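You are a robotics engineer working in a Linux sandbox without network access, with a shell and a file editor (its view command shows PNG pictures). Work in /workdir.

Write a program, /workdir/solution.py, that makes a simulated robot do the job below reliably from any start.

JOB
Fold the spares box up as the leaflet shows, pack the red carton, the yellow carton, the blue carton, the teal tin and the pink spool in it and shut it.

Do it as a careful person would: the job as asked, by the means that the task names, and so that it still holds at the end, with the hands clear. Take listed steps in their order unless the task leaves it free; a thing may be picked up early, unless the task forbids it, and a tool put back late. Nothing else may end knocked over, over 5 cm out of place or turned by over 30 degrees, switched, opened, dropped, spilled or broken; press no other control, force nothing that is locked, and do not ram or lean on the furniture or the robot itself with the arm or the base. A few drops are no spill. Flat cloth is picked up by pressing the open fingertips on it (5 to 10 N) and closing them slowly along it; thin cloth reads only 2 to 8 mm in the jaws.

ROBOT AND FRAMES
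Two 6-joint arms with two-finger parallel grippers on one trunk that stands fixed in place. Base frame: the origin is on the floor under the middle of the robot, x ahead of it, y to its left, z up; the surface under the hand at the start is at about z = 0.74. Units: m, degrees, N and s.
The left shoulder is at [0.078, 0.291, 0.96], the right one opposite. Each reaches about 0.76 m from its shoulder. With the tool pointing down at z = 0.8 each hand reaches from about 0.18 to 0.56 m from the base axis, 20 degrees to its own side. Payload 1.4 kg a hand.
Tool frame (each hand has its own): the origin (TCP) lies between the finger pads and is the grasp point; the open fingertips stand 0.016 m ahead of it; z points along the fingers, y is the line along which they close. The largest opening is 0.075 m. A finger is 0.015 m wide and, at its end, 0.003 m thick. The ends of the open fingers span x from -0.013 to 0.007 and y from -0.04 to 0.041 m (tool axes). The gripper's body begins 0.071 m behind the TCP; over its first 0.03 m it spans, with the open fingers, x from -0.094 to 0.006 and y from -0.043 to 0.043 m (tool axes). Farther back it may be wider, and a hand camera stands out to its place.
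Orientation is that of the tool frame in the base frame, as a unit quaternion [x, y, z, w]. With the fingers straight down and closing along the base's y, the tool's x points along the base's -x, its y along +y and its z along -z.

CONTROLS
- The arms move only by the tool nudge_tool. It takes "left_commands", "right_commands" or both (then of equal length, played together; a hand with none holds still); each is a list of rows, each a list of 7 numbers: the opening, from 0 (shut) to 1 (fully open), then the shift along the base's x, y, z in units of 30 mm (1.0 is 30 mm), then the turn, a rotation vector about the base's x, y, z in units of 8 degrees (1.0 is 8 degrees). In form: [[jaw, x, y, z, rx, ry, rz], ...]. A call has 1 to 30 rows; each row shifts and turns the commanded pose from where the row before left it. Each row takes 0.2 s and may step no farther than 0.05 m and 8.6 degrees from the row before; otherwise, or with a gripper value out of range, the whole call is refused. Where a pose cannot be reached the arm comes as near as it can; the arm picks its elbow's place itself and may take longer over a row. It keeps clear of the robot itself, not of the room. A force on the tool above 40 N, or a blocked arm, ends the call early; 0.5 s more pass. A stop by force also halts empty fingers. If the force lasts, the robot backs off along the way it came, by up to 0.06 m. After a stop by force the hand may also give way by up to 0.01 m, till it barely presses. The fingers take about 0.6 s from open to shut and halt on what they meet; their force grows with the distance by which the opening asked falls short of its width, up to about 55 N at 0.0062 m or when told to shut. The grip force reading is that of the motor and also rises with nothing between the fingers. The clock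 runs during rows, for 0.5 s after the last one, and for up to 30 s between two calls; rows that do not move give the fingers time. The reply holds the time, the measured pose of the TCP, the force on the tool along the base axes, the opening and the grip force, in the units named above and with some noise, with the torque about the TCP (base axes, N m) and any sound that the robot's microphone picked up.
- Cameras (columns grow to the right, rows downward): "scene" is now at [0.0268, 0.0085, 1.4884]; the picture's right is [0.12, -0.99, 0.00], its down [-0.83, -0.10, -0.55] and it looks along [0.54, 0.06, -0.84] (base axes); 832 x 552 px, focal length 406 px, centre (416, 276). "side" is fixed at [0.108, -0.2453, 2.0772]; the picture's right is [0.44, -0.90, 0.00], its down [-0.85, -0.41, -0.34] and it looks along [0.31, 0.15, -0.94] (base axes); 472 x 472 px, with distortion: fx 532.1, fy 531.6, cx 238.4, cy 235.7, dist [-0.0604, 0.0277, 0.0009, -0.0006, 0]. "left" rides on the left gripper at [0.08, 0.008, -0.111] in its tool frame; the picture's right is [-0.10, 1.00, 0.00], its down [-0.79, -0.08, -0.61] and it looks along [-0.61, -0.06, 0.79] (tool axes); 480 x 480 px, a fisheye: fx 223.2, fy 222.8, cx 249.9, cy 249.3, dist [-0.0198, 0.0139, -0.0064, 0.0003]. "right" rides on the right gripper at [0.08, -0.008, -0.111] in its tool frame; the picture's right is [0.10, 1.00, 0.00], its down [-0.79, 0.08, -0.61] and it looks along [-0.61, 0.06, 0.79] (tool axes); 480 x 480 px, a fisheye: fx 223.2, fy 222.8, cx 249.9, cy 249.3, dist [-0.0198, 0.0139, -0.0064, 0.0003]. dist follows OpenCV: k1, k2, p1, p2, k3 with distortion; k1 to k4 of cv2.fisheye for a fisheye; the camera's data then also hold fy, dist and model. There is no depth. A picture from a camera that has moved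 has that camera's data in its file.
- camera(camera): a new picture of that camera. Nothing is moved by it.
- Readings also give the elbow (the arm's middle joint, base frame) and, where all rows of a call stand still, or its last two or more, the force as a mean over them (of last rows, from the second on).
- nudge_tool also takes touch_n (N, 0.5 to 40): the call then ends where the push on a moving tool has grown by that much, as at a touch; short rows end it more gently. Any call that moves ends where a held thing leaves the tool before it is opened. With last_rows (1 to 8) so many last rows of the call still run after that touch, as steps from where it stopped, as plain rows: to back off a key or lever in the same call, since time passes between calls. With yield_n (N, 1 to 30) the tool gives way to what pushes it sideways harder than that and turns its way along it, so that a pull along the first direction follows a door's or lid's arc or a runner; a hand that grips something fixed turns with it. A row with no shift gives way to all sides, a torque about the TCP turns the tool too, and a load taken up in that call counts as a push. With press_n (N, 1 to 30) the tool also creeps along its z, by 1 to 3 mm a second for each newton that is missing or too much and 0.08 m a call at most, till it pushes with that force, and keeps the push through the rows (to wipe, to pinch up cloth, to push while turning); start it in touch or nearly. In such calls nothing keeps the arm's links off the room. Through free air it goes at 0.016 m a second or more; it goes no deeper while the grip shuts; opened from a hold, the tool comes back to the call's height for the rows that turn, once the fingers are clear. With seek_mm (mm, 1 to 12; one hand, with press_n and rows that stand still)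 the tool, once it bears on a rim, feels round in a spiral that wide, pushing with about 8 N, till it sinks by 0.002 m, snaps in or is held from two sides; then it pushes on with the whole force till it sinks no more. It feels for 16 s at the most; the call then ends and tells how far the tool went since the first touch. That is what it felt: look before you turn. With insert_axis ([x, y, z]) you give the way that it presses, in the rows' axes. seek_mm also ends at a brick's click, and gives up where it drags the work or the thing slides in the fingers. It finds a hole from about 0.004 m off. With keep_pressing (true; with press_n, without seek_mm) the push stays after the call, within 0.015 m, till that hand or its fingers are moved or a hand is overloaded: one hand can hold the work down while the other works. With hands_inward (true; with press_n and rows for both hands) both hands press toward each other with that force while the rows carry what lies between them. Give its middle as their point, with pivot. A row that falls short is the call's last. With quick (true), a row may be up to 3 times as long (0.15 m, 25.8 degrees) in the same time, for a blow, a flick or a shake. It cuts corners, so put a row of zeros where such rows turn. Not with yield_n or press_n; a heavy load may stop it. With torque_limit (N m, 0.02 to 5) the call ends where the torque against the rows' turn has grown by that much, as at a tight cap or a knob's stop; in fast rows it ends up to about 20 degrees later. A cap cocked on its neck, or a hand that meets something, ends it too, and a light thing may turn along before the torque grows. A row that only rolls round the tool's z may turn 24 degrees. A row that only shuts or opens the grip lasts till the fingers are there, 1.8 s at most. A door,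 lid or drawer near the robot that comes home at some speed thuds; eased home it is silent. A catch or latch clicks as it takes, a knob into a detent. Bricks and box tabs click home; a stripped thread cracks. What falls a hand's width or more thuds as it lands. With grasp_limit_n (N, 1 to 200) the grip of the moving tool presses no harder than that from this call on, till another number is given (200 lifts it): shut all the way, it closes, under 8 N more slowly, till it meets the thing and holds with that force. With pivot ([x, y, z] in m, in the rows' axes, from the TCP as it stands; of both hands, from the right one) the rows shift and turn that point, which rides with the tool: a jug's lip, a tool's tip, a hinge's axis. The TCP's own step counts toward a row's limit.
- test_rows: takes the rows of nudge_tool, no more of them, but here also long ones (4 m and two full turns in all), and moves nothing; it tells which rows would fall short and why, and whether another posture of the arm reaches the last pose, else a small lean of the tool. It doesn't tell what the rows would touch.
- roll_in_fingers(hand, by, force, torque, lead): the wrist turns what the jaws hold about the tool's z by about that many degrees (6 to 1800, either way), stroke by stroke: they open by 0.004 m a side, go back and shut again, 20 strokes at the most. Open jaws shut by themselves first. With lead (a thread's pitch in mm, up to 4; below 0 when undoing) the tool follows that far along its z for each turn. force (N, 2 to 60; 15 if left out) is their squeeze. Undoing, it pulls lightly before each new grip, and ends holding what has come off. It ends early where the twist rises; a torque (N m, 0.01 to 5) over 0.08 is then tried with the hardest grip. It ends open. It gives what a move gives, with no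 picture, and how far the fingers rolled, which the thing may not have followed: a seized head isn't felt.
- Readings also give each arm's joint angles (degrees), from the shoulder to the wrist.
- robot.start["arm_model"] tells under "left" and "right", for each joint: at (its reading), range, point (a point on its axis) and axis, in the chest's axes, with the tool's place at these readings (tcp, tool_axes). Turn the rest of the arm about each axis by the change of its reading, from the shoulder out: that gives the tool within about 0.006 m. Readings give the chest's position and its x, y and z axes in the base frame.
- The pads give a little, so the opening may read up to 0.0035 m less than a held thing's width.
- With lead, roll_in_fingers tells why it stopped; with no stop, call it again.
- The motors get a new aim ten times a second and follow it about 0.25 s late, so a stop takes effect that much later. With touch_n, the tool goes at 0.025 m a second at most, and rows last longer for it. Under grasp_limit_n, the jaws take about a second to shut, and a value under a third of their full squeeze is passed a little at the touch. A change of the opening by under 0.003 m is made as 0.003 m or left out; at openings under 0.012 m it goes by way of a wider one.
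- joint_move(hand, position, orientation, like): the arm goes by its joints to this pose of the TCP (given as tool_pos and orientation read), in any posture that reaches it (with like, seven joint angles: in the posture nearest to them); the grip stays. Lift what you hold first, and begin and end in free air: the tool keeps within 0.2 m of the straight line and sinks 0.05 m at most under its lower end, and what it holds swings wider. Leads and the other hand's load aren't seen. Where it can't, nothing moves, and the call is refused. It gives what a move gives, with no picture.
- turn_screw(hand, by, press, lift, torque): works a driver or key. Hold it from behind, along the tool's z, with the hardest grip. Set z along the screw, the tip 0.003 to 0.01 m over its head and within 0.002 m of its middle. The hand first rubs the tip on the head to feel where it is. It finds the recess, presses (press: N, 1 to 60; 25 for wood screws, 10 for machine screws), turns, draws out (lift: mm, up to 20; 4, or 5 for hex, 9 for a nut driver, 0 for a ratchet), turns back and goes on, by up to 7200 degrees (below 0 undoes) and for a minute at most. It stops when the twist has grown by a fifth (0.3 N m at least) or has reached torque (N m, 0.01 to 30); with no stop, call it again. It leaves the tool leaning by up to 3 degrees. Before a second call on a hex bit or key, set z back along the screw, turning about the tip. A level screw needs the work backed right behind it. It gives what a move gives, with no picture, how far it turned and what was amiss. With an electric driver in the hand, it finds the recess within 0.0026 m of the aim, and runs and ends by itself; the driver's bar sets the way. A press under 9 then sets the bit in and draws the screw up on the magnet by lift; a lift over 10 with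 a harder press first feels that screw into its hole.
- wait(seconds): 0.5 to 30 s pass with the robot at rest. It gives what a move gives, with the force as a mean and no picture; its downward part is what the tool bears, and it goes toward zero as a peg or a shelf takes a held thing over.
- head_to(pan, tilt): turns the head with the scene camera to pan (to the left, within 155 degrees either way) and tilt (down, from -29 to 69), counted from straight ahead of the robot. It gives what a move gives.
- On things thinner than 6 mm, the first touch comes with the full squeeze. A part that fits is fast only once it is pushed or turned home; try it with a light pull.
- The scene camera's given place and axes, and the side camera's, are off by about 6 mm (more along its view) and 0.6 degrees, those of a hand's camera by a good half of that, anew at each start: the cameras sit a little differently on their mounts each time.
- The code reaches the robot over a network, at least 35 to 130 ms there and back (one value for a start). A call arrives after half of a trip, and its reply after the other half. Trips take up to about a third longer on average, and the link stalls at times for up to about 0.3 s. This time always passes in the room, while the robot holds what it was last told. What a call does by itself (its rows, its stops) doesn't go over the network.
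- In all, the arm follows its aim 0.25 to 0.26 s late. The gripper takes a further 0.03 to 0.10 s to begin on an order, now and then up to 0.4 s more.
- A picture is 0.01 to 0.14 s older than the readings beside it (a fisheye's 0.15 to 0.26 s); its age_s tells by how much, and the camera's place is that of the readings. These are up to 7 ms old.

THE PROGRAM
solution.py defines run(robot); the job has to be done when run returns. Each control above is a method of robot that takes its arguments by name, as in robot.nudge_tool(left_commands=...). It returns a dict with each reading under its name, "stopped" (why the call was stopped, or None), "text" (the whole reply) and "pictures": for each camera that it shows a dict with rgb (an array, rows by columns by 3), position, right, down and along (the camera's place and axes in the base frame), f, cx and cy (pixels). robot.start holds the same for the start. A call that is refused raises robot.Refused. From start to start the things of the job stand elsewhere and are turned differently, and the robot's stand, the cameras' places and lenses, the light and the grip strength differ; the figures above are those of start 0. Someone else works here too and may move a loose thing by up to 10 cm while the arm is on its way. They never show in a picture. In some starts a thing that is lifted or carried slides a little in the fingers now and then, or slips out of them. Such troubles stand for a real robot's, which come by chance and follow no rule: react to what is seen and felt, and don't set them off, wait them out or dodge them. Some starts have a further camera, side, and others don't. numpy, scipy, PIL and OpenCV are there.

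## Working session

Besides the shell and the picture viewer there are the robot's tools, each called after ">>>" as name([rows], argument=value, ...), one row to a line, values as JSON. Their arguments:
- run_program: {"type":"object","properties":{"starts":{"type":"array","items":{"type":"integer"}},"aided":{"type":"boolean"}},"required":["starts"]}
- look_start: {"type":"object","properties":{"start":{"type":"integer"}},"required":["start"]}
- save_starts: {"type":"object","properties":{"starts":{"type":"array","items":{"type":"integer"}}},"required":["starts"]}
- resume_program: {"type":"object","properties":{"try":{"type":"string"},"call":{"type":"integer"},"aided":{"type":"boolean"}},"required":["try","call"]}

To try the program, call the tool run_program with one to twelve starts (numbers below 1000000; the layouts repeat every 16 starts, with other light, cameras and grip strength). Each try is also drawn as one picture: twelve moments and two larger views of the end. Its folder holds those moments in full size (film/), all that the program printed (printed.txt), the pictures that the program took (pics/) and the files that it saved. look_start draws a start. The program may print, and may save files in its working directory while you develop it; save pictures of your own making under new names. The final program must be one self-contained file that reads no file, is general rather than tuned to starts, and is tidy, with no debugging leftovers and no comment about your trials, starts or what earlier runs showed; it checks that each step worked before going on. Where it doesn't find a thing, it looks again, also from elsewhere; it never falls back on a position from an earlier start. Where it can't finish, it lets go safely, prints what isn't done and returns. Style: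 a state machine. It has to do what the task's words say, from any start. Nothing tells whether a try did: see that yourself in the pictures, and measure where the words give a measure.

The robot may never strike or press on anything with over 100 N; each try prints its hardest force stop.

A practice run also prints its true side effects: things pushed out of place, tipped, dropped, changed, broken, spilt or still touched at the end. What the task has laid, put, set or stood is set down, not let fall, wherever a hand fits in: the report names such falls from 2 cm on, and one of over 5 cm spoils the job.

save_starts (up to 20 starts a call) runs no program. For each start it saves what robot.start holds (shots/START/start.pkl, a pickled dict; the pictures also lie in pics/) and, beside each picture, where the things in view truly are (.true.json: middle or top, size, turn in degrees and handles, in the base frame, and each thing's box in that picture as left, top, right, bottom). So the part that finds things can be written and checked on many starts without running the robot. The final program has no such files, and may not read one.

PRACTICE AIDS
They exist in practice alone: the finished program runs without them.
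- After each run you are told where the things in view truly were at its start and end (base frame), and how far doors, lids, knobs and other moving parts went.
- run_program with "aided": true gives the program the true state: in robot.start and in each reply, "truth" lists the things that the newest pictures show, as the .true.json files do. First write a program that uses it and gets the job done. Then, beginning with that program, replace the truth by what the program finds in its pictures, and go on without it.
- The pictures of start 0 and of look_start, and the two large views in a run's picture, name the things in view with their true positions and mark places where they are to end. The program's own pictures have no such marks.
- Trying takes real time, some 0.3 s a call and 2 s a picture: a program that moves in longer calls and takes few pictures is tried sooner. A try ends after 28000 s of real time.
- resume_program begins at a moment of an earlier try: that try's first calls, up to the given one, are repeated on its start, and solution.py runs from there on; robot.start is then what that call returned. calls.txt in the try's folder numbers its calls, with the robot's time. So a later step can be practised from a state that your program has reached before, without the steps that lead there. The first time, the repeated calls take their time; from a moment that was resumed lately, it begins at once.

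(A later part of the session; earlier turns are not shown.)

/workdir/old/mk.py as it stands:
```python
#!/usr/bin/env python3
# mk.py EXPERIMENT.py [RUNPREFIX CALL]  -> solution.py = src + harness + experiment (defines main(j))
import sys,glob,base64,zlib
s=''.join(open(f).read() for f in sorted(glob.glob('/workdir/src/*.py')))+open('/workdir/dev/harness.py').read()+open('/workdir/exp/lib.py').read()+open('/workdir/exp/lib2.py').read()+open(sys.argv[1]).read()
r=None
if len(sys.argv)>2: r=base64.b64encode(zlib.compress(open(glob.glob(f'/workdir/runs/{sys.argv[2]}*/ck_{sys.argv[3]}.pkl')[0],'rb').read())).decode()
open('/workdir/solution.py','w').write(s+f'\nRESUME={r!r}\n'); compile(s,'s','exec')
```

```bash
cd /workdir; ls; wc -l src/*
```

```text
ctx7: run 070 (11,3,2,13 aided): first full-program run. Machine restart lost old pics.
ctx7: sweep slipped off at ~100deg (arm 5.5mm/N, ff overshoot) -> closed-loop trace(). Roll-over jammed (tabs on floor) with tip z=17 -> go down past IW end, lean 7 inside. Planner: random multi-start. dev/ed.py (sub/between edit helpers), dev/fakeall.sh. Dry run 14/16 (7 far wing -> pack-first fallback idea; 14 red carton near deck; 12 blue far).
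Run 071 (11,3,2,13): sides+ears OK on all 4; roll-over failed on 3 of 4; 13 got to wings (recover loop 'fell short').
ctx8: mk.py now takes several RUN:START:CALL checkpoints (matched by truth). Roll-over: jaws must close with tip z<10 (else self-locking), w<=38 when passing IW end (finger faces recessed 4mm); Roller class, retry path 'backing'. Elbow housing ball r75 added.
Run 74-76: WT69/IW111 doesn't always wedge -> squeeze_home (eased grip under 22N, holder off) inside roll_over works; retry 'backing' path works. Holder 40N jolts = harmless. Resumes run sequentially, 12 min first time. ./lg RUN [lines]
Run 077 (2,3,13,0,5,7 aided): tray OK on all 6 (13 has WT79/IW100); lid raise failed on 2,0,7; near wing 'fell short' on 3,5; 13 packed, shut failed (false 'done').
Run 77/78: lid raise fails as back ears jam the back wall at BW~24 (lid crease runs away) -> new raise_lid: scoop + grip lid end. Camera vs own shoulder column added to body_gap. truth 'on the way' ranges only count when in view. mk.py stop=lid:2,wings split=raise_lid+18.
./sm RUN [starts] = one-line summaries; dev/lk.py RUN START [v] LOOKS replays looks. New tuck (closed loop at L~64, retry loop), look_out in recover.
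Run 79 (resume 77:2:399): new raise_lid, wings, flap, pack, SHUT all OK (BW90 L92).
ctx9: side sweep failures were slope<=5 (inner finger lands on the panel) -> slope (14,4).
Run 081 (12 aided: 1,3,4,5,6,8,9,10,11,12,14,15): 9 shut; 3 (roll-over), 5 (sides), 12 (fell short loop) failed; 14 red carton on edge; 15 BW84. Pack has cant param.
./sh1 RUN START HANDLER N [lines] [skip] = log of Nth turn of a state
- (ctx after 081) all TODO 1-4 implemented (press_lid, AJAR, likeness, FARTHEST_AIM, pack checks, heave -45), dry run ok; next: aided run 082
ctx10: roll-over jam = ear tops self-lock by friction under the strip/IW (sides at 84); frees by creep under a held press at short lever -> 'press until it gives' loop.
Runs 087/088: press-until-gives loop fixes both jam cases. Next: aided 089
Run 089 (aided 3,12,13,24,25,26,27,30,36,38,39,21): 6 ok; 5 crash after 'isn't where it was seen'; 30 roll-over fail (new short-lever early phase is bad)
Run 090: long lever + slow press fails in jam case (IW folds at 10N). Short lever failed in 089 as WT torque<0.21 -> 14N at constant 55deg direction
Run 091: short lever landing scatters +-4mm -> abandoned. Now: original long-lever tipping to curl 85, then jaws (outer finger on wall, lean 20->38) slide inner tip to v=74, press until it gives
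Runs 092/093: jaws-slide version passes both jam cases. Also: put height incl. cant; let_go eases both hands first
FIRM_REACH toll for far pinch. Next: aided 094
dev
exp
lg
lq
mk.py
old
pics
runs
sh1
shots
sm
solution.py
src
src_old
src_old2
start0
   103 src/a_geometry.py
   125 src/b_model.py
    50 src/c_picture.py
   198 src/d_fit.py
   106 src/d_spares.py
   195 src/e_arm.py
   150 src/f_rig.py
   105 src/g_watch.py
   183 src/h_plan.py
   269 src/i_moves.py
   333 src/j_tray.py
   224 src/k_lid.py
   108 src/l_pack.py
   199 src/m_machine.py
  2348 total
```

```bash
cd /workdir; cat src/m_machine.py src/k_lid.py; ls runs | tail -12
```

```text
# ---------------------------------------------------------------- the state machine

class State(Enum):
    """The states, the job's own in their order, each with its purpose and how many turns it may take."""
    SURVEY = "finding the flat box", 4
    CALIBRATE = "calibrating the arms", 7
    SIDES = "raising the sides", 18
    EARS = "folding the ears in", 22
    FRONT_WALL = "raising the front wall", 12
    ROLL_OVER = "rolling the inner wall over", 9
    TABS = "locking the tabs", 9
    LID = "raising the lid", 7
    WINGS = "folding the wings", 18
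    FLAP = "folding the flap", 12
    PACK = "packing the spares", 30
    SHUT = "shutting the lid", 10
    RECOVER = "getting the hands clear", 4
    DONE = "done", 0
    GIVEN_UP = "given up", 0

    def __init__(self, purpose, turns):
        self.purpose, self.turns = purpose, turns


class Job(Packer):
    """Each state checks whether its part is done and then hands on; else it makes one attempt and comes round again."""

    def __init__(self, robot):
        super().__init__(robot)
        self.stage, self.calibrated, self.turns, self.attempts = State.SURVEY, set(), Counter(), Counter()

    def run(self):
        handlers = {
            State.SURVEY: self.survey, State.CALIBRATE: self.calibrate_arms, State.SIDES: self.sides, State.EARS: self.ears,
            State.FRONT_WALL: self.front_wall, State.ROLL_OVER: self.inner_wall, State.TABS: self.tabs, State.LID: self.lid,
            State.WINGS: self.wings, State.FLAP: self.flap, State.PACK: self.pack, State.SHUT: self.shut, State.RECOVER: self.recover}
        state = self.stage
        while state in handlers:
            self.turns[state] += 1
            if state not in (State.RECOVER, self.stage):
                self.rig.shortfalls = 0
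            if state is not State.RECOVER:
                self.stage, self.turns[State.RECOVER] = state, 0
            try:
                state = handlers[state]() if self.turns[state] <= state.turns else State.GIVEN_UP
            except (Trouble, ValueError) as trouble:
                print(f"Trouble while {state.purpose}: {trouble}")
                state = State.RECOVER
        if state is State.DONE:
            print("The box is folded, packed and shut.")
        else:
            self.give_up()

    def survey(self):
        self.rig.move({hand: [goal] for hand, goal in PARKED.items()}, 150, free=True)
        self.find_flat_box()
        self.find_spares()
        return State.CALIBRATE

    def calibrate_arms(self):
        hand = next((hand for hand in HANDS if hand not in self.calibrated), None)
        if hand is None:
            return State.SIDES
        self.attempts[hand] += 1
        before, agreed = self.box, self.calibrate(hand, self.attempts[hand])
        self.look()
        if agreed and self.moved_by(before) < 5:
            self.calibrated.add(hand)
        else:
            self.arms[hand].errors *= 0
        return State.CALIBRATE

    def sides(self):
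        order = ("near side", "far side") if self.box[0, 3] > 405 else ("far side", "near side")
        name = next((name for name in order if self.angles[name] < 85), None)
        if name is None:
            return State.EARS
        if self.angles[name] > 15 or self.start_side(name):
            self.sweep_side(name)
        return State.SIDES

    def ears(self):
        name = next((name for name in EARS if self.angles[name] < 81), None)
        if name is None:
            return State.FRONT_WALL
        self.fold_ear(name)
        return State.EARS

    def front_wall(self):
        if self.angles["front"] > 28:
            return State.ROLL_OVER
        if self.front_slope() > 10 or self.start_front():
            self.lift_front()
        return State.FRONT_WALL

    def inner_wall(self):
        if self.is_rolled():
            return State.TABS
        self.roll_over()
        return State.ROLL_OVER

    def is_rolled(self):
        return self.angles["front"] > 78 and self.angles["top"] + self.angles["inner"] > 150

    def tabs(self):
        if self.is_rolled():
            self.press_tabs()
        if not self.is_rolled():
            return State.ROLL_OVER
        if self.rig.clicks >= 2:
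            self.angles.update(LOCKED)
            return State.LID
        self.seat_tabs()
        return State.TABS

    def lid(self):
        if self.angles["back"] > 22 and self.elevation() > 28:
            return State.WINGS
        self.raise_lid()
        return State.LID

    def splayed_wing(self):
        """A wing that stands out too far; the more folds of it have fallen short, the less is asked."""
        return next((name for name in WINGS if self.angles[name] < np.clip(87 - 4 * self.attempts[name], 75, 83)), None)

    def wings(self):
        name = self.splayed_wing()
        if name is None:
            return State.FLAP
        try:
            self.fold_wing(name)
        except Cramped:
            if self.packed:
                raise
            return State.PACK  # with the spares out of the way there is more room
        self.attempts[name] += 72 < self.angles[name] < 83
        return State.WINGS

    def flap(self):
        if self.angles["flap"] > 65:
            return State.PACK
        self.fold_flap(141 + 5 * min(self.attempts["flap"], 3))
        self.attempts["flap"] += self.angles["flap"] > 50
        return State.FLAP

    def pack(self):
        self.find_spares()
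        for name in SPARES:
            if name not in self.spares:
                self.search_spare(name)
            if name in self.packed and not self.is_inside(name):
                self.packed.remove(name)
            if name not in self.packed:
                self.pack_spare(name)
                return State.PACK
        return State.SHUT if self.angles["flap"] > 65 else State.WINGS

    def shut(self):
        if self.is_tucked() and self.angles["back"] > 83 and self.elevation() > 173 and self.likeness > 0.8:
            self.find_spares()
            if not any(seen.match > 0.5 for seen in self.spares.values()):
                return State.DONE
            self.guesses = AJAR
            raise Trouble("spares are still to be seen")
        if self.splayed_wing():
            return State.WINGS
        self.shut_lid()
        return State.SHUT

    def recover(self):
        if self.box is not None:
            self.let_go()
            if len(self.calibrated) == len(HANDS):
                self.look_out(0, 170)
            self.review(*(hand for hand in HANDS if not self.is_parked(hand)), slack=12)
        return self.stage

    def let_go(self):
        """Frees both hands as far as it can be done."""
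        if self.rig.carrying:
            with suppress(Trouble):
                self.put_back()
        with suppress(Trouble):
            self.go_both(self.eased("left"), self.eased("right"), speed=60)
        for hand in sorted(HANDS[::-1], key=lambda hand: self.headroom(hand) < -10):
            for move in (self.withdraw, self.park):
                with suppress(Trouble):
                    if not self.is_parked(hand):
                        move(hand)

    def give_up(self):
        if self.box is not None:
            self.let_go()
        states, first = list(State), State.WINGS if self.stage is State.PACK and self.angles["flap"] <= 65 else self.stage
        print("Not done:", ", ".join(state.purpose for state in states[states.index(first):states.index(State.RECOVER)]))


def run(robot):
    Job(robot).run()
# ---------------------------------------------------------------- the lid

LID = 172.0
UPRIGHT, RAISED = {"back": 89, "lid": 28}, {"back": 33, "lid": 8}
TUCKED, SHUT = {"back": 89, "lid": 84, "flap": 92}, {"back": 87, "lid": 90, "flap": 88}
AJAR = [dict(zip(SHUT, angles)) for angles in ((54, 48, 60), (68, 57, 74), (84, 64, 45))]  # how a loose lid may spring back
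WINGS = ("far wing", "near wing")
# grips on a wing: the peak that it allows, which way round the hand is, its skew, and its place on the flat blank
WING_GRIPS = ((168, 1, 25, 126, -270), (129, 1, 0, 126, -270), (125, -1, 10, 134, -277))


def lid_closer(lean, slope, back, lid, lever, opening=0):
    """One finger on the lid's outside, a lever from its crease; opened, the other one comes down behind the back wall.

    A lid that lies flatter than the fingers rides on them with its end.
    """
    frame = panel_frames({"back": back, "lid": lid})["lid"] @ pose(position=PANELS["lid"].hinge * Y)
    axes, anchor = upright(0, (-lean, -slope)), jaw(1, opening + 5.4 * (back + lid < 140))
    if back + lid < 58:
        ramp = turn(X * (slope - 9))
        return Goal(apply(frame, -LID * Y) - 22 * ramp[:, 2], axes, opening, anchor, 1.2 * ramp[:, 1])
    return Goal(apply(frame, -lever * Y), axes, opening, anchor, 200 / max(lever, 50) * (frame[:3, 2] + 0.2 * frame[:3, 1]))


def lid_holder(lean, slope, lid, press=3.5):
    return lid_closer(lean, slope, 90, lid, 48 / sin(lid), 56).but(force=(0, 2.5, -press))


def tucker(lean, slope, lid, out):
    """One finger on the end of the nearly shut lid and the other one on its flap, so far out from the crease."""
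    axes, width = upright(0, (-lean, slope)), 32
    v, z = -91.5 + LID * sin(lid), 52.6 + LID * cos(lid)
    place = (0, v + out, z + (out - width * axes[1, 1]) * cos(lid) / sin(lid) + width * axes[2, 1])
    return Goal(place, axes, width, jaw(1, width), (0, (out - 13) / 5.5, -1.5))


def stages(stops, step):
    """Crease angles on the way through some stops, no more than a step apart."""
    way = stops[:1]
    for stop in stops[1:]:
        start, end = way[-1], {**way[-1], **stop}
        count = int(max(abs(end[name] - start[name]) for name in start) / step) + 1
        way += [{name: start[name] + (end[name] - start[name]) * k / count for name in start} for k in range(1, count + 1)]
    return way


class Lid(Tray):
    """Raises the lid, folds its wings and its flap, and shuts it."""

    def raise_lid(self):
        """One hand tips the tray until the other can scoop up the lid's end, take hold of it and swing it upright.

        The lid is kept under a slight pull: pushed along, it would buckle at its own crease.
        """
        slope, rise = self.elevation(), max(42 - self.elevation(), 0)
        caught = {"back": self.angles["back"] + 0.65 * rise, "lid": self.angles["lid"] + 0.35 * rise}
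        tipped, run_up = about((0, 93, 0), -X * 0.28 * rise), 60 * vec(0, -cos(slope), sin(slope))
        low, high = (apply(panel_frames(angles)["lid"], -353 * Y) for angles in (self.angles, caught))

        def swing(skew, step=12, short=0):
            grip = face_grip((0, -317 - short, CARD / 2), Y * cos(skew) + X * sin(skew), 1).but(force=(0, -1.5, 1.3))
            up, down = ([grip.moved(panel_frames(angles)["lid"]) for angles in stages(stops, step)]
                        for stops in ([caught, {"back": 70, "lid": 16}, UPRIGHT], [UPRIGHT, RAISED]))
            scoop = up[0].but(opening=66, anchor=jaw(-1, np.interp(rise, (0, 15), (30, 66))))
            return scoop.slack(apply(tipped, low) - high), scoop, up, [goal.slack() for goal in down[1:]]

        def make(flip, along, lean, skew):
            under, _, up, down = swing(skew, 35)
            return {"left": [self.wall_grip("near side", flip, along, lean)], "right": [under.but(run_up), under, *up, down[-1].back(55)]}
        *hold, skew = self.arrange(make, [(42, 8), (15, 15), (18, 12)], SIGNS, ["back"])
        self.take_wall("left", self.wall_grip("near side", *hold))
        hold, (under, scoop, up, _) = self.here("left"), swing(skew)
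        self.fly("right", under.but(run_up))
        self.expect(RAISED, {"back": 0, "lid": 25})
        self.go("left", hold.moved(tipped), rest=2)
        self.go("right", under, speed=60)
        self.go_both(hold.but(force=-8 * Z), scoop, speed=60)
        self.go("right", up[0].but(opening=14, anchor=jaw(-1, 14)))
        self.box = slid(self.box, 0, self.off("left", hold)[1], 0)
        *_, up, down = swing(skew, short=-self.off("right", up[0]) @ panel_frames(caught)["lid"][:3, 1])
        self.close_on_card("right", up[0])
        self.go("right", *up, speed=60, rest=2)
        self.go("right", *down, speed=100)
        self.leave_card("right", 55)
        self.leave_wall("left")
        self.review("right")

    def bend(self, name, manner, kinds, values):
        """Takes a part of the lid by its faces and folds it over, while the other hand holds the tray.

        manner(kind, skew) gives the grip on the flat blank and the stops on the way to the peak and back. The
        values are the skew, and by how much the lid is lifted as the stroke begins and at its peak.
        """
        def stroke(kind, skew, first, last, step=14):
            def at(angles):
                lift = np.interp(angles[name], (self.angles[name], stops[-2][name]), (first * flat, last))
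                return grip.moved(panel_frames({**angles, "back": min(85, angles["back"] + lift)})[name])
            (grip, stops), flat = manner(kind, skew), np.interp(self.angles[name], (15, 35), (1, 0))
            way = stages([self.angles, *stops[:-1]], step)
            entry = at(self.angles).but(place=apply(panel_frames(self.angles)[name], grip.place), opening=44)
            return entry, list(map(at, way)), list(map(at, stages([way[-1], stops[-1]], step)[1:])), way[-1][name]

        def make(wall, flip, kind, along, lean, *values):
            entry, there, back, peak = stroke(kind, *values, 24)
            return {"left": [self.wall_grip(wall, flip, along, lean)], "toll": 3 * (peak < 130),
                    "right": [entry, entry.back(38), *there, *back, back[-1].back(36).but(opening=24)]}
        wall, flip, kind, along, lean, *values = self.arrange(
            make, [(20, 25), (8, 20), *values], product(("near side", "front"), (1, -1), kinds), ["back"], 10 if self.packed else 5)
        self.take_wall("left", self.wall_grip(wall, flip, along, lean))
        self.go("left", self.here("left").but(force=-3 * Z))
        self.fly("right", stroke(kind, *values)[0].back(38))
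        self.confirm("right", "back", "lid")
        entry, there, back, peak = stroke(kind, *values)
        self.go("right", entry.back(38), entry, there[0].but(opening=20), speed=70)
        self.expect({name: set_after(peak - 10), "back": self.angles["back"], "lid": self.angles["lid"]}, {name: 0})
        self.close_on_card("right", there[0])
        self.go("right", *there, speed=80, rest=2)
        self.go("right", *back, speed=80)
        self.leave_card("right")
        self.leave_wall("left")
        self.review("right")

    def fold_wing(self, name):
        """Only a skewed grip takes a wing all the way; a straighter one, which needs less room, may begin the fold."""
        def manner(kind, turned):
            out, (peak, flip, skew, u, v) = PANELS[name].outward, WING_GRIPS[kind]
            grip = face_grip(vec(0, v, CARD / 2) + out * u, Y * cos(skew + turned) - out * sin(skew + turned), flip * out[0])
            return grip, [{name: peak}, {name: set_after(peak - 10) + 10}]
        self.bend(name, manner, range(1 if self.angles[name] > 35 else 3), [(0, 5), (3, 10), (15, 18)])

    def fold_flap(self, peak):
        def manner(flip, skew):
            return (face_grip((0, -334, CARD / 2), Y * cos(skew) + X * sin(skew), flip),
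                    [dict(zip(("back", "lid", "flap"), stop)) for stop in ((16, 15, 100), (10, 12, peak), (20, 15, 86))])
        self.bend("flap", manner, (1, -1), [(15, 25), (0, 7), (0, 5)])

    def shut_lid(self):
        """One hand swings the lid down till the wings are in and backs the box; the other tucks the flap in."""
        def make(lean, slope, holder_lean, *tuck):
            grip, waiting = self.wall_grip("front", -1, 0, holder_lean).but(Z * 8), tucker(*tuck, 74, 15).slack((0, 55, 20))
            return {"left": [grip, grip, waiting, tucker(*tuck, 64, 15).slack(Z * 30), tucker(*tuck, 81, -4)],
                    "right": [lid_closer(lean, slope, 20, 15, 150).but(-Y * 40), lid_closer(lean, slope, 90, 15, 125),
                              lid_closer(lean, slope, 90, 40, 85, 70), lid_holder(lean, slope, 65), lid_holder(lean, slope, 91, 6)]}
        values = self.arrange(make, [(5, 6), (32, 4), (20, 10), (15, 6), (35, 4)], moving=["back"])
        (grip, _, waiting, *_), closer, tuck = make(*values)["left"], values[:2], values[3:]
        self.expect({**SHUT, **{name: self.angles[name] for name in WINGS}}, *AJAR)
        self.swing_lid(closer, grip, waiting)
        self.angles["back"] = 90
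        for _ in range(3):
            self.go("right", lid_holder(*closer, 65), rest=1)
            self.look([self.view("left")], [{"lid": lid} for lid in (62, 78, 50, 40)], slack=8)
            if self.angles["lid"] < 48:
                raise Trouble("the wings don't go into the box")
            if self.tuck_flap(closer, tuck, waiting) and self.press_lid(closer, waiting):
                break
        else:
            raise Trouble("the flap doesn't go into the box")
        self.angles.update(SHUT)
        self.review("left")

    def elevation(self):
        return self.angles["back"] + self.angles["lid"]

    def is_tucked(self):
        return self.elevation() > 166 and self.elevation() + self.angles["flap"] > 257

    def swing_lid(self, closer, grip, waiting):
        """Raises the back wall before the lid comes down; a lid that has been down before is pushed near its crease."""
        back, lid = self.angles["back"], self.angles["lid"]
        fresh = back < 40
        up = [lid_closer(*closer, angle, lid + 6, np.interp(angle, (75, 90), (150, 125)) if fresh else 22)
              for angle in np.linspace(back - 10, 90, 7)]
        stops = [(30, 105, 40), (40, 85, 70), (52, 65, OPEN)] if fresh else [(60, 36, 40)] * int(back < 80)
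        down = [lid_closer(*closer, 90, *stop) for stop in (*stops, (67, 52, OPEN))]
        if fresh:
            self.take_wall("left", grip)
        else:
            self.travel("left", waiting)
            self.go("left", *(waiting.but(place=(0, v, 25), opening=0) for v in (115, 96)), speed=70)
        if stops:
            self.fly("right", up[0].slack(-Y * 40))
            self.go("right", up[0].slack())
            self.go("right", *up[1:], speed=80, rest=1)
        else:
            self.travel("right", down[0])
        if fresh:
            if self.off("right", up[-1])[2] > 10:
                raise Trouble("the back wall doesn't come up")
            self.leave_wall("left")
            self.go("left", waiting, speed=80)
        for goal in down:
            self.go("right", goal, speed=60, rest=1)
            if self.off("right", goal)[1] < -14:
                raise Trouble("the wings don't go into the box")
        self.go("left", waiting, speed=80)

    def tuck_flap(self, closer, tuck, waiting):
        """Folds the flap in while it is well over the front wall and lowers the lid; tells whether the flap is inside."""
        first = min(self.elevation() - 89, 72)
        start = tucker(*tuck, first, 15).slack()
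        self.go("left", start.but((0, 45, 30)), speed=80)
        shift = self.settle("left", start.but(Z * 25))
        self.go("left", start.but(shift), rest=1)
        for lid, out in ((first, 4), (first, -3), (72, -4), (75, -5), (78, -5), (81, -4)):
            push, hold = tucker(*tuck, lid, out), lid_holder(*closer, lid - 2)
            self.go_both(push.but(shift), hold, speed=30)
            shift = np.clip(shift - 0.6 * (self.off("left", push) - Y * min(self.off("right", hold)[1], 0)), -15, 15)
        self.go("right", lid_holder(*closer, 84), speed=30, rest=1)
        self.go("left", tucker(*tuck, 81, 30).slack(Z * 25), waiting, speed=50, rest=1)
        self.look([self.view("left")], [TUCKED, {"back": 90, "lid": 79, "flap": 70}, {"back": 90, "lid": 84, "flap": 48}], held=True)
        return self.is_tucked()

    def press_lid(self, closer, waiting):
        """Presses the lid home at both ends; tells whether it went down as far as it should."""
        press = waiting.but(place=(0, 68, 49), force=-3 * Z)
        self.go("left", press.slack(Z * 60), speed=80)
        self.go_both(press, lid_holder(*closer, 91, 6), speed=30, rest=2)
        home = np.linalg.norm(self.off("left", press) * (0, 0.25, 1)) < 5.5
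        if home:
            self.go("right", lid_holder(*closer, 91).slack(), lid_holder(*closer, 91).slack(Z * 70, opening=62))
        self.go("left", press.slack(self.off("left", press) + Z * 30), waiting.but(opening=OPEN), speed=60, rest=3)
        return home


092_start14
093_start3
094_start12
094_start14
094_start21
094_start24
094_start25
094_start26
094_start30
094_start36
094_start38
094_start39
```

```bash
cd /workdir; cat mk.py; cat dev/harness.py; cat sm sh1
```

```text
#!/usr/bin/env python3
# mk.py final | mk.py [stop=HANDLER[:N]] [split=FUNC[+LINE],..] [RUN:START:CALL ...]  -> solution.py
import sys,glob,base64,zlib,pickle
a=sys.argv[1:]
s=''.join(open(f).read() for f in sorted(glob.glob('/workdir/src/*.py')))
if a!=['final']:
    stop=a.pop(0)[5:] if a and a[0].startswith('stop=') else None
    split=a.pop(0)[6:].split(',') if a and a[0].startswith('split=') else ()
    cks=[pickle.load(open('/workdir/runs/%03d_start%d/ck_%d.pkl'%tuple(map(int,x.split(':'))),'rb')) for x in a]
    r=base64.b64encode(zlib.compress(pickle.dumps(cks))).decode() if a else None
    s+=open('/workdir/dev/harness.py').read()+f'\nSTOP={stop!r}\nRESUME={r!r}\nSPLIT={split!r}\n'
open('/workdir/solution.py','w').write(s); compile(s,'s','exec')

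# ================= development harness
import pickle, base64, zlib, traceback, sys, time
np.set_printoptions(precision=1,suppress=True,linewidth=200)
LOG=open('log.txt','w')
def log(*a): print(*a,file=LOG,flush=True)
TN={'right side':'near side','left side':'far side','right front ear':'near front ear','left front ear':'far front ear','right back ear':'near back ear','left back ear':'far back ear','front wall':'front','wall top':'top','inner wall':'inner','back wall':'back','lid':'lid','right lid wing':'near wing','left lid wing':'far wing','lid flap':'flap'}
AB={'near side':'Sn','far side':'Sf','near front ear':'FEn','far front ear':'FEf','near back ear':'BEn','far back ear':'BEf','front':'FW','top':'WT','inner':'IW','back':'BW','lid':'L','near wing':'Wn','far wing':'Wf','flap':'Fl'}
SPLIT=()
class DEV:
    n=0; T={}; cur={}; job=None; t=0; looks=[]; npic=0; said={}; seen=Counter(); calls=[]
class Halt(BaseException): pass
def I(v): return '['+' '.join(x if isinstance(x,str) else '%d'%round(float(x)) for x in v)+']'
def tangles(T=None): return {TN[k[11:]]:t['now'] for k,t in (DEV.T if T is None else T).items() if 'now' in t}
def tbox():
    b=DEV.T['spares box']; return pose(turn(Z*(b['yaw']+180)),1000*np.array(b['centre'])-Z*1.5)
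def truth(all=False):
    if 'spares box' not in DEV.T: return ''
    d={AB[n]:'%.0f'%a for n,a in tangles().items()}; b=DEV.T['spares box']
    d['box']=I([*tbox()[:2,3],wrap(b['yaw']+180)])+(' tilt%d'%b['tilt'] if b['tilt'] else '')
    s=' '.join(f'{k}={v}' for k,v in d.items() if v not in('0','-0') and (all or DEV.said.get(k)!=v)); DEV.said=d; return s
def infer(c):
    b=c.get('spares box') or DEV.T.get('spares box'); p='spares box '
    if not b or b['tilt']>1: return
    B=inverse(pose(turn(Z*(b['yaw']+180)),1000*np.array(b['centre'])))
    obs=[(apply(B,1000*np.array(c[p+n][k]))[1:],L) for n,k,L in (('lid flap','pivot',172),('lid','centre',86),('left lid wing','centre',89),('right lid wing','centre',89)) if p+n in c and ('wing' not in n or abs(c[p+n]['now'])<2)]
    if not obs or (p+'lid' in c and p+'back wall' in c): return
    def f(x): return np.r_[np.concatenate([o-vec(-91.5-49.5*cos(x[0])-L*cos(x.sum()),49.5*sin(x[0])+L*sin(x.sum())) for o,L in obs]),[10*(v-c[p+n]['now']) for v,n in zip(x,('back wall','lid')) if p+n in c]]
    for v,n in zip(least_squares(f,[50,40]).x,('back wall','lid')):
        if obs[0][0][1]>30: c.setdefault(p+n,dict(now=v,guess=True))
def patch(cls):
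    def deco(f):
        old=getattr(cls,f.__name__); setattr(cls,f.__name__,lambda self,*a,**k:f(self,lambda *b,**c:old(self,*b,**c),*a,**k))
    return deco
@patch(Rig)
def call(self,old,control,**kw):
    DEV.n+=1; r=old(control,**kw); DEV.t=r.get('time_s',DEV.t)
    if 'truth' in r: DEV.cur={t['name']:t for t in r['truth']}; infer(DEV.cur); DEV.T.update(DEV.cur)
    if control=='camera': DEV.npic+=1
    else:
        ex=[l[:170] for l in r['text'].split('\n') if l and not l.startswith(('time_s','left_','right_','chest','head','left joints','right joints','stops so'))]
        if ex: log('!',DEV.n,ex)
        DEV.calls.append((DEV.n,control,kw,{k:v for k,v in r.items() if k not in('pictures','truth')}))
    return r
@patch(Rig)
def picture(self,old,camera):
    p=old(camera); p.index=DEV.npic-1; return p
@patch(Hands)
def go(self,old,hand,*goals,**k):
    f=sys._getframe(2)
    if f'{f.f_code.co_name}+{f.f_lineno-f.f_code.co_firstlineno}' in SPLIT or f.f_code.co_name in SPLIT:
        for g in goals[:-1]:
            old(hand,g,**{**k,'rest':0}); a=self.arms[hand]; log('     .',hand[0].upper()+I(g.place),'off'+I(self.off(hand,g)),'F'+I(a.force@self.box[:3,:3]),'w%.1f'%a.width,truth())
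        goals=goals[-1:]
    try: old(hand,*goals,**k)
    finally:
        a=self.arms[hand]; log('   ',DEV.n,f'{f.f_code.co_name}+{f.f_lineno-f.f_code.co_firstlineno}',hand[0].upper()+I(goals[-1].place),'off'+I(self.off(hand,goals[-1])),'F'+I(a.force@self.box[:3,:3]),'w%.1f g%.0f'%(a.width,a.grip),truth())
@patch(Hands)
def go_both(self,old,l,r,**k):
    f=sys._getframe(2)
    try: old(l,r,**k)
    finally: log('   ',DEV.n,f'{f.f_code.co_name}+{f.f_lineno-f.f_code.co_firstlineno}',*(h[0].upper()+I(g.place)+'off'+I(self.off(h,g))+'F'+I(self.arms[h].force@self.box[:3,:3]) for h,g in zip(HANDS,(l,r))),truth())
@patch(Watch)
def fit(self,old,views,*a,**k):
    DEV.fit=old(views,*a,**k); DEV.fits+=1
    if DEV.fits==1: DEV.views=[(p.index,c) for p,c in views]
    return DEV.fit
@patch(Watch)
def look(self,old,hand_views=(),guesses=({},),slack=5,held=False):
    before,ang,t=self.box,dict(self.angles),time.process_time(); DEV.fits=0; DEV.fit=None
    try: old(hand_views,guesses,slack,held)
    finally:
        if DEV.fit:
            ta=tangles(); d=inverse(before)@self.box; e=''
            if DEV.T: e=inverse(tbox())@self.box; e='err'+I([*(self.box-tbox())[:2,3],bearing(e[:3,0])])
            DEV.looks.append(dict(n=DEV.n,views=DEV.views,box=before,angles=ang,guesses=list(guesses),slack=slack,T=dict(DEV.T),cur=tangles(DEV.cur),after=self.box))
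            log('#' if len(guesses)>1 else '   ',DEV.n,'look',len(DEV.looks)-1,DEV.fit.matched,'%.2f'%DEV.fit.share,'d'+I([*d[:2,3],bearing(d[:3,0])]),e,' '.join('%s %.0f(%.0f)'%(AB[n],self.angles[n],ta.get(n,np.nan)) for n in guesses[0]),'%.0fs'%(time.process_time()-t))
@patch(Planner)
def hand_faults(self,old,*a):
    DEV.faults=old(*a); return DEV.faults
_Plan=Plan
class Plan(_Plan):
    def __init__(self,*a):
        super().__init__(*a); self.faults={''.join(map(str,k))[:1]+str(k[1]) if isinstance(k,tuple) else k:round(float(v.max())) for k,v in DEV.faults.items() if v.max()>1.5}
@patch(Planner)
def choose(self,old,make,*a,**k):
    t=time.process_time(); p=old(make,*a,**k); free=len(a)>3
    line=' '.join(map(str,(make.__qualname__.split('.')[-3 if '.' in make.__qualname__ else 0],*(a[2][:1] if len(a)>2 else ()),'%.1f/%.0f'%(p.cost,p.fault),I(p.values),'at',I([*p.box[:2,3],bearing(p.box[:3,0])]),p.faults or '')))
    if not free: DEV.plan=line
    log('    plan','free'*free,line,'%.0fs'%(time.process_time()-t)); return p
@patch(Hands)
def arrange(self,old,*a,**k):
    n=DEV.n
    try: return old(*a,**k)
    finally: log('=',DEV.plan,'moved'*(DEV.n>n))
@patch(Hands)
def calibrate(self,old,hand,seed):
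    ok=old(hand,seed); log('#',DEV.n,'cal',hand,ok,DEV.cal,self.arms[hand].errors); return ok
@patch(Arm)
def calibrate(self,old,views,marks):
    r=old(views,marks); DEV.cal=len(views),round(r,2); return r
_find_spare=find_spare
def find_spare(name,picture,*a):
    s=_find_spare(name,picture,*a); j=DEV.job; t=DEV.T.get(name); e=''
    if s and t:
        l=inverse(j.box)@s.frame; e='err'+I([*(l[:3,3]-apply(inverse(tbox()),1000*np.array(t['centre'])))[:2],0 if SPARES[name].round else wrap(bearing(l[:3,0])-t['yaw']+bearing(tbox()[:3,0]),180)])
    log('    spare',picture.index,'hand'*picture.fisheye,name,s and (I(apply(inverse(j.box),s.frame[:3,3])[:2])+' %.2f h%d'%(s.match,s.size[2])),e); return s
def plain(o):
    if isinstance(o,State): return ('#state',o.name)
    if isinstance(o,(Goal,Arm,Table,Sighting)): return ('#obj',type(o).__name__,plain(vars(o)))
    if type(o) is dict: return {k:plain(v) for k,v in o.items()}
    if type(o) is tuple: return tuple(map(plain,o))
    if isinstance(o,np.ndarray) and o.size>9999: return ('#big',np.int16(o[::2,::2]*8))
    return o
def unplain(o):
    if isinstance(o,tuple) and o and isinstance(o[0],str):
        if o[0]=='#state': return State[o[1]]
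        if o[0]=='#big': return ndimage.map_coordinates(o[1]/8,np.indices(Table.SIZE)/2,order=1,mode='nearest')
        if o[0]=='#obj': x=object.__new__(globals()[o[1]]); vars(x).update(unplain(o[2])); return x
    if type(o) is dict: return {k:unplain(v) for k,v in o.items()}
    if type(o) is tuple: return tuple(map(unplain,o))
    return o
def checkpoint(j):
    pickle.dump(dict(n=DEV.n,t=DEV.t,T=DEV.T,job=plain({k:v for k,v in vars(j).items() if k not in('rig','turns')}),rig={k:v for k,v in vars(j.rig).items() if k not in('robot','arms')}),open(f'ck_{DEV.n}.pkl','wb'))
def restore(s,robot):
    j=object.__new__(Job); vars(j).update(unplain(s['job'])); j.rig=object.__new__(Rig); vars(j.rig).update(s['rig'],shortfalls=0,robot=robot,arms=j.arms); DEV.n=s['n']; DEV.T=s['T']; DEV.job=j; j.turns=Counter(); return j
def wrap_state(name):
    old=getattr(Job,name)
    def new(self):
        if name!='recover' and DEV.n!=getattr(DEV,'ck',-1): checkpoint(self); DEV.ck=DEV.n
        log('@',DEV.n,name,'t=%.0f'%DEV.t)
        DEV.seen[name]+=1
        if any(x in(name,f'{name}:{DEV.seen[name]}') for x in (STOP or '').split(',')): raise Halt
        try: return old(self)
        except Trouble as e:
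            log('# TROUBLE',e,'<'.join(f.name for f in traceback.extract_tb(e.__traceback__)[:1:-1] if f.name!='<lambda>')); raise
    setattr(Job,name,new)
for name in 'survey calibrate_arms sides ears front_wall inner_wall tabs lid wings flap pack shut recover'.split(): wrap_state(name)
def run(robot):
    def unlike(s): return sum(np.abs(np.subtract(t['centre'],s['T'][t['name']].get('centre',t['centre']))).sum() for t in robot.start['truth'] if t['name'] in s['T'] and 'centre' in t) if 'truth' in robot.start else abs(s.get('t',0)-robot.start.get('time_s',0))
    j=DEV.job=restore(min(pickle.loads(zlib.decompress(base64.b64decode(RESUME))),key=unlike),robot) if RESUME else Job(robot)
    try: j.run()
    except Halt: pass
    except Exception as e: log('# CRASH',' < '.join(f'{f.name}:{f.lineno}' for f in traceback.extract_tb(e.__traceback__)[:0:-1]),repr(e))
    log('# END',DEV.n,'t=%.0f'%DEV.t,'cpu %.0f'%time.process_time(),j.stage.name,truth(True))
    pickle.dump(DEV.looks,open('looks.pkl','wb')); pickle.dump(DEV.calls,open('calls.pkl','wb'))
#!/usr/bin/env python3
# sm RUN: one line per start with each attempt's outcome (estimate(truth) only where they differ)
import sys,glob,re
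for d in sorted(glob.glob('/workdir/runs/%03d_*'%int(sys.argv[1]))):
    if sys.argv[2:] and d.split('start')[1] not in sys.argv[2:]: continue
    out=[]
    for l in open(d+'/log.txt'):
        w=l.split()
        if l.startswith('#') and w[2:3]==['look']:
            a=re.findall(r'(\w+) (-?\d+)\((\S+)\)',l); out.append(','.join(n+e+(f'({t})' if t!='nan' and abs(int(e)-int(t))>4 else '') for n,e,t in a[:1 if a[0][0][0]=='S' else 3]))
        elif 'TROUBLE' in l or 'CRASH' in l: out.append('<<'+l[10:].strip()[:50]+'..'+l.strip()[-32:]+'>>')
        elif l.startswith('!') and 'left the tool' not in l: out.append('!'+w[1]+('click' if 'click' in l else l[l.index('['):][:70] if 'heard' in l or 'force' in l else ''))
        elif l.startswith('=') and (m:=re.search(r'([\d.]+)/(\d+)',l)):
            out.append('~'*('moved' in l)+(w[2][0].upper() if 'pack' in w[1] else '')+(f'{{{w[1]} f{m[2]}}}' if int(m[2])>3 else ''))
        elif 'END' in l: out.append(' '.join(w[1:7]))
    print(d.split('start')[1]+':',re.sub(' +',' ',' '.join(out)))
#!/bin/bash
# sh1 RUN START HANDLER N [lines] [skip]: log of the Nth turn of a state
awk "/^@ [0-9]+ $3/{n++} /^@/{on=(n==$4 && \$3==\"$3\")} on" /workdir/runs/$(printf %03d $1)_start$2/log.txt | grep -v "rise+\|  plan\|withdraw\|settle+" | sed 's/ (the readings are from after the stop)//;s/; the commanded pose is now the measured one//;s/^ *//;s/^\([0-9]* ...\)[a-z_]*+/\1/;s/ [0-9]*s$//;s/ g0//' | cut -c1-135 | tail -n +${6:-1} | head -${5:-40}
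```

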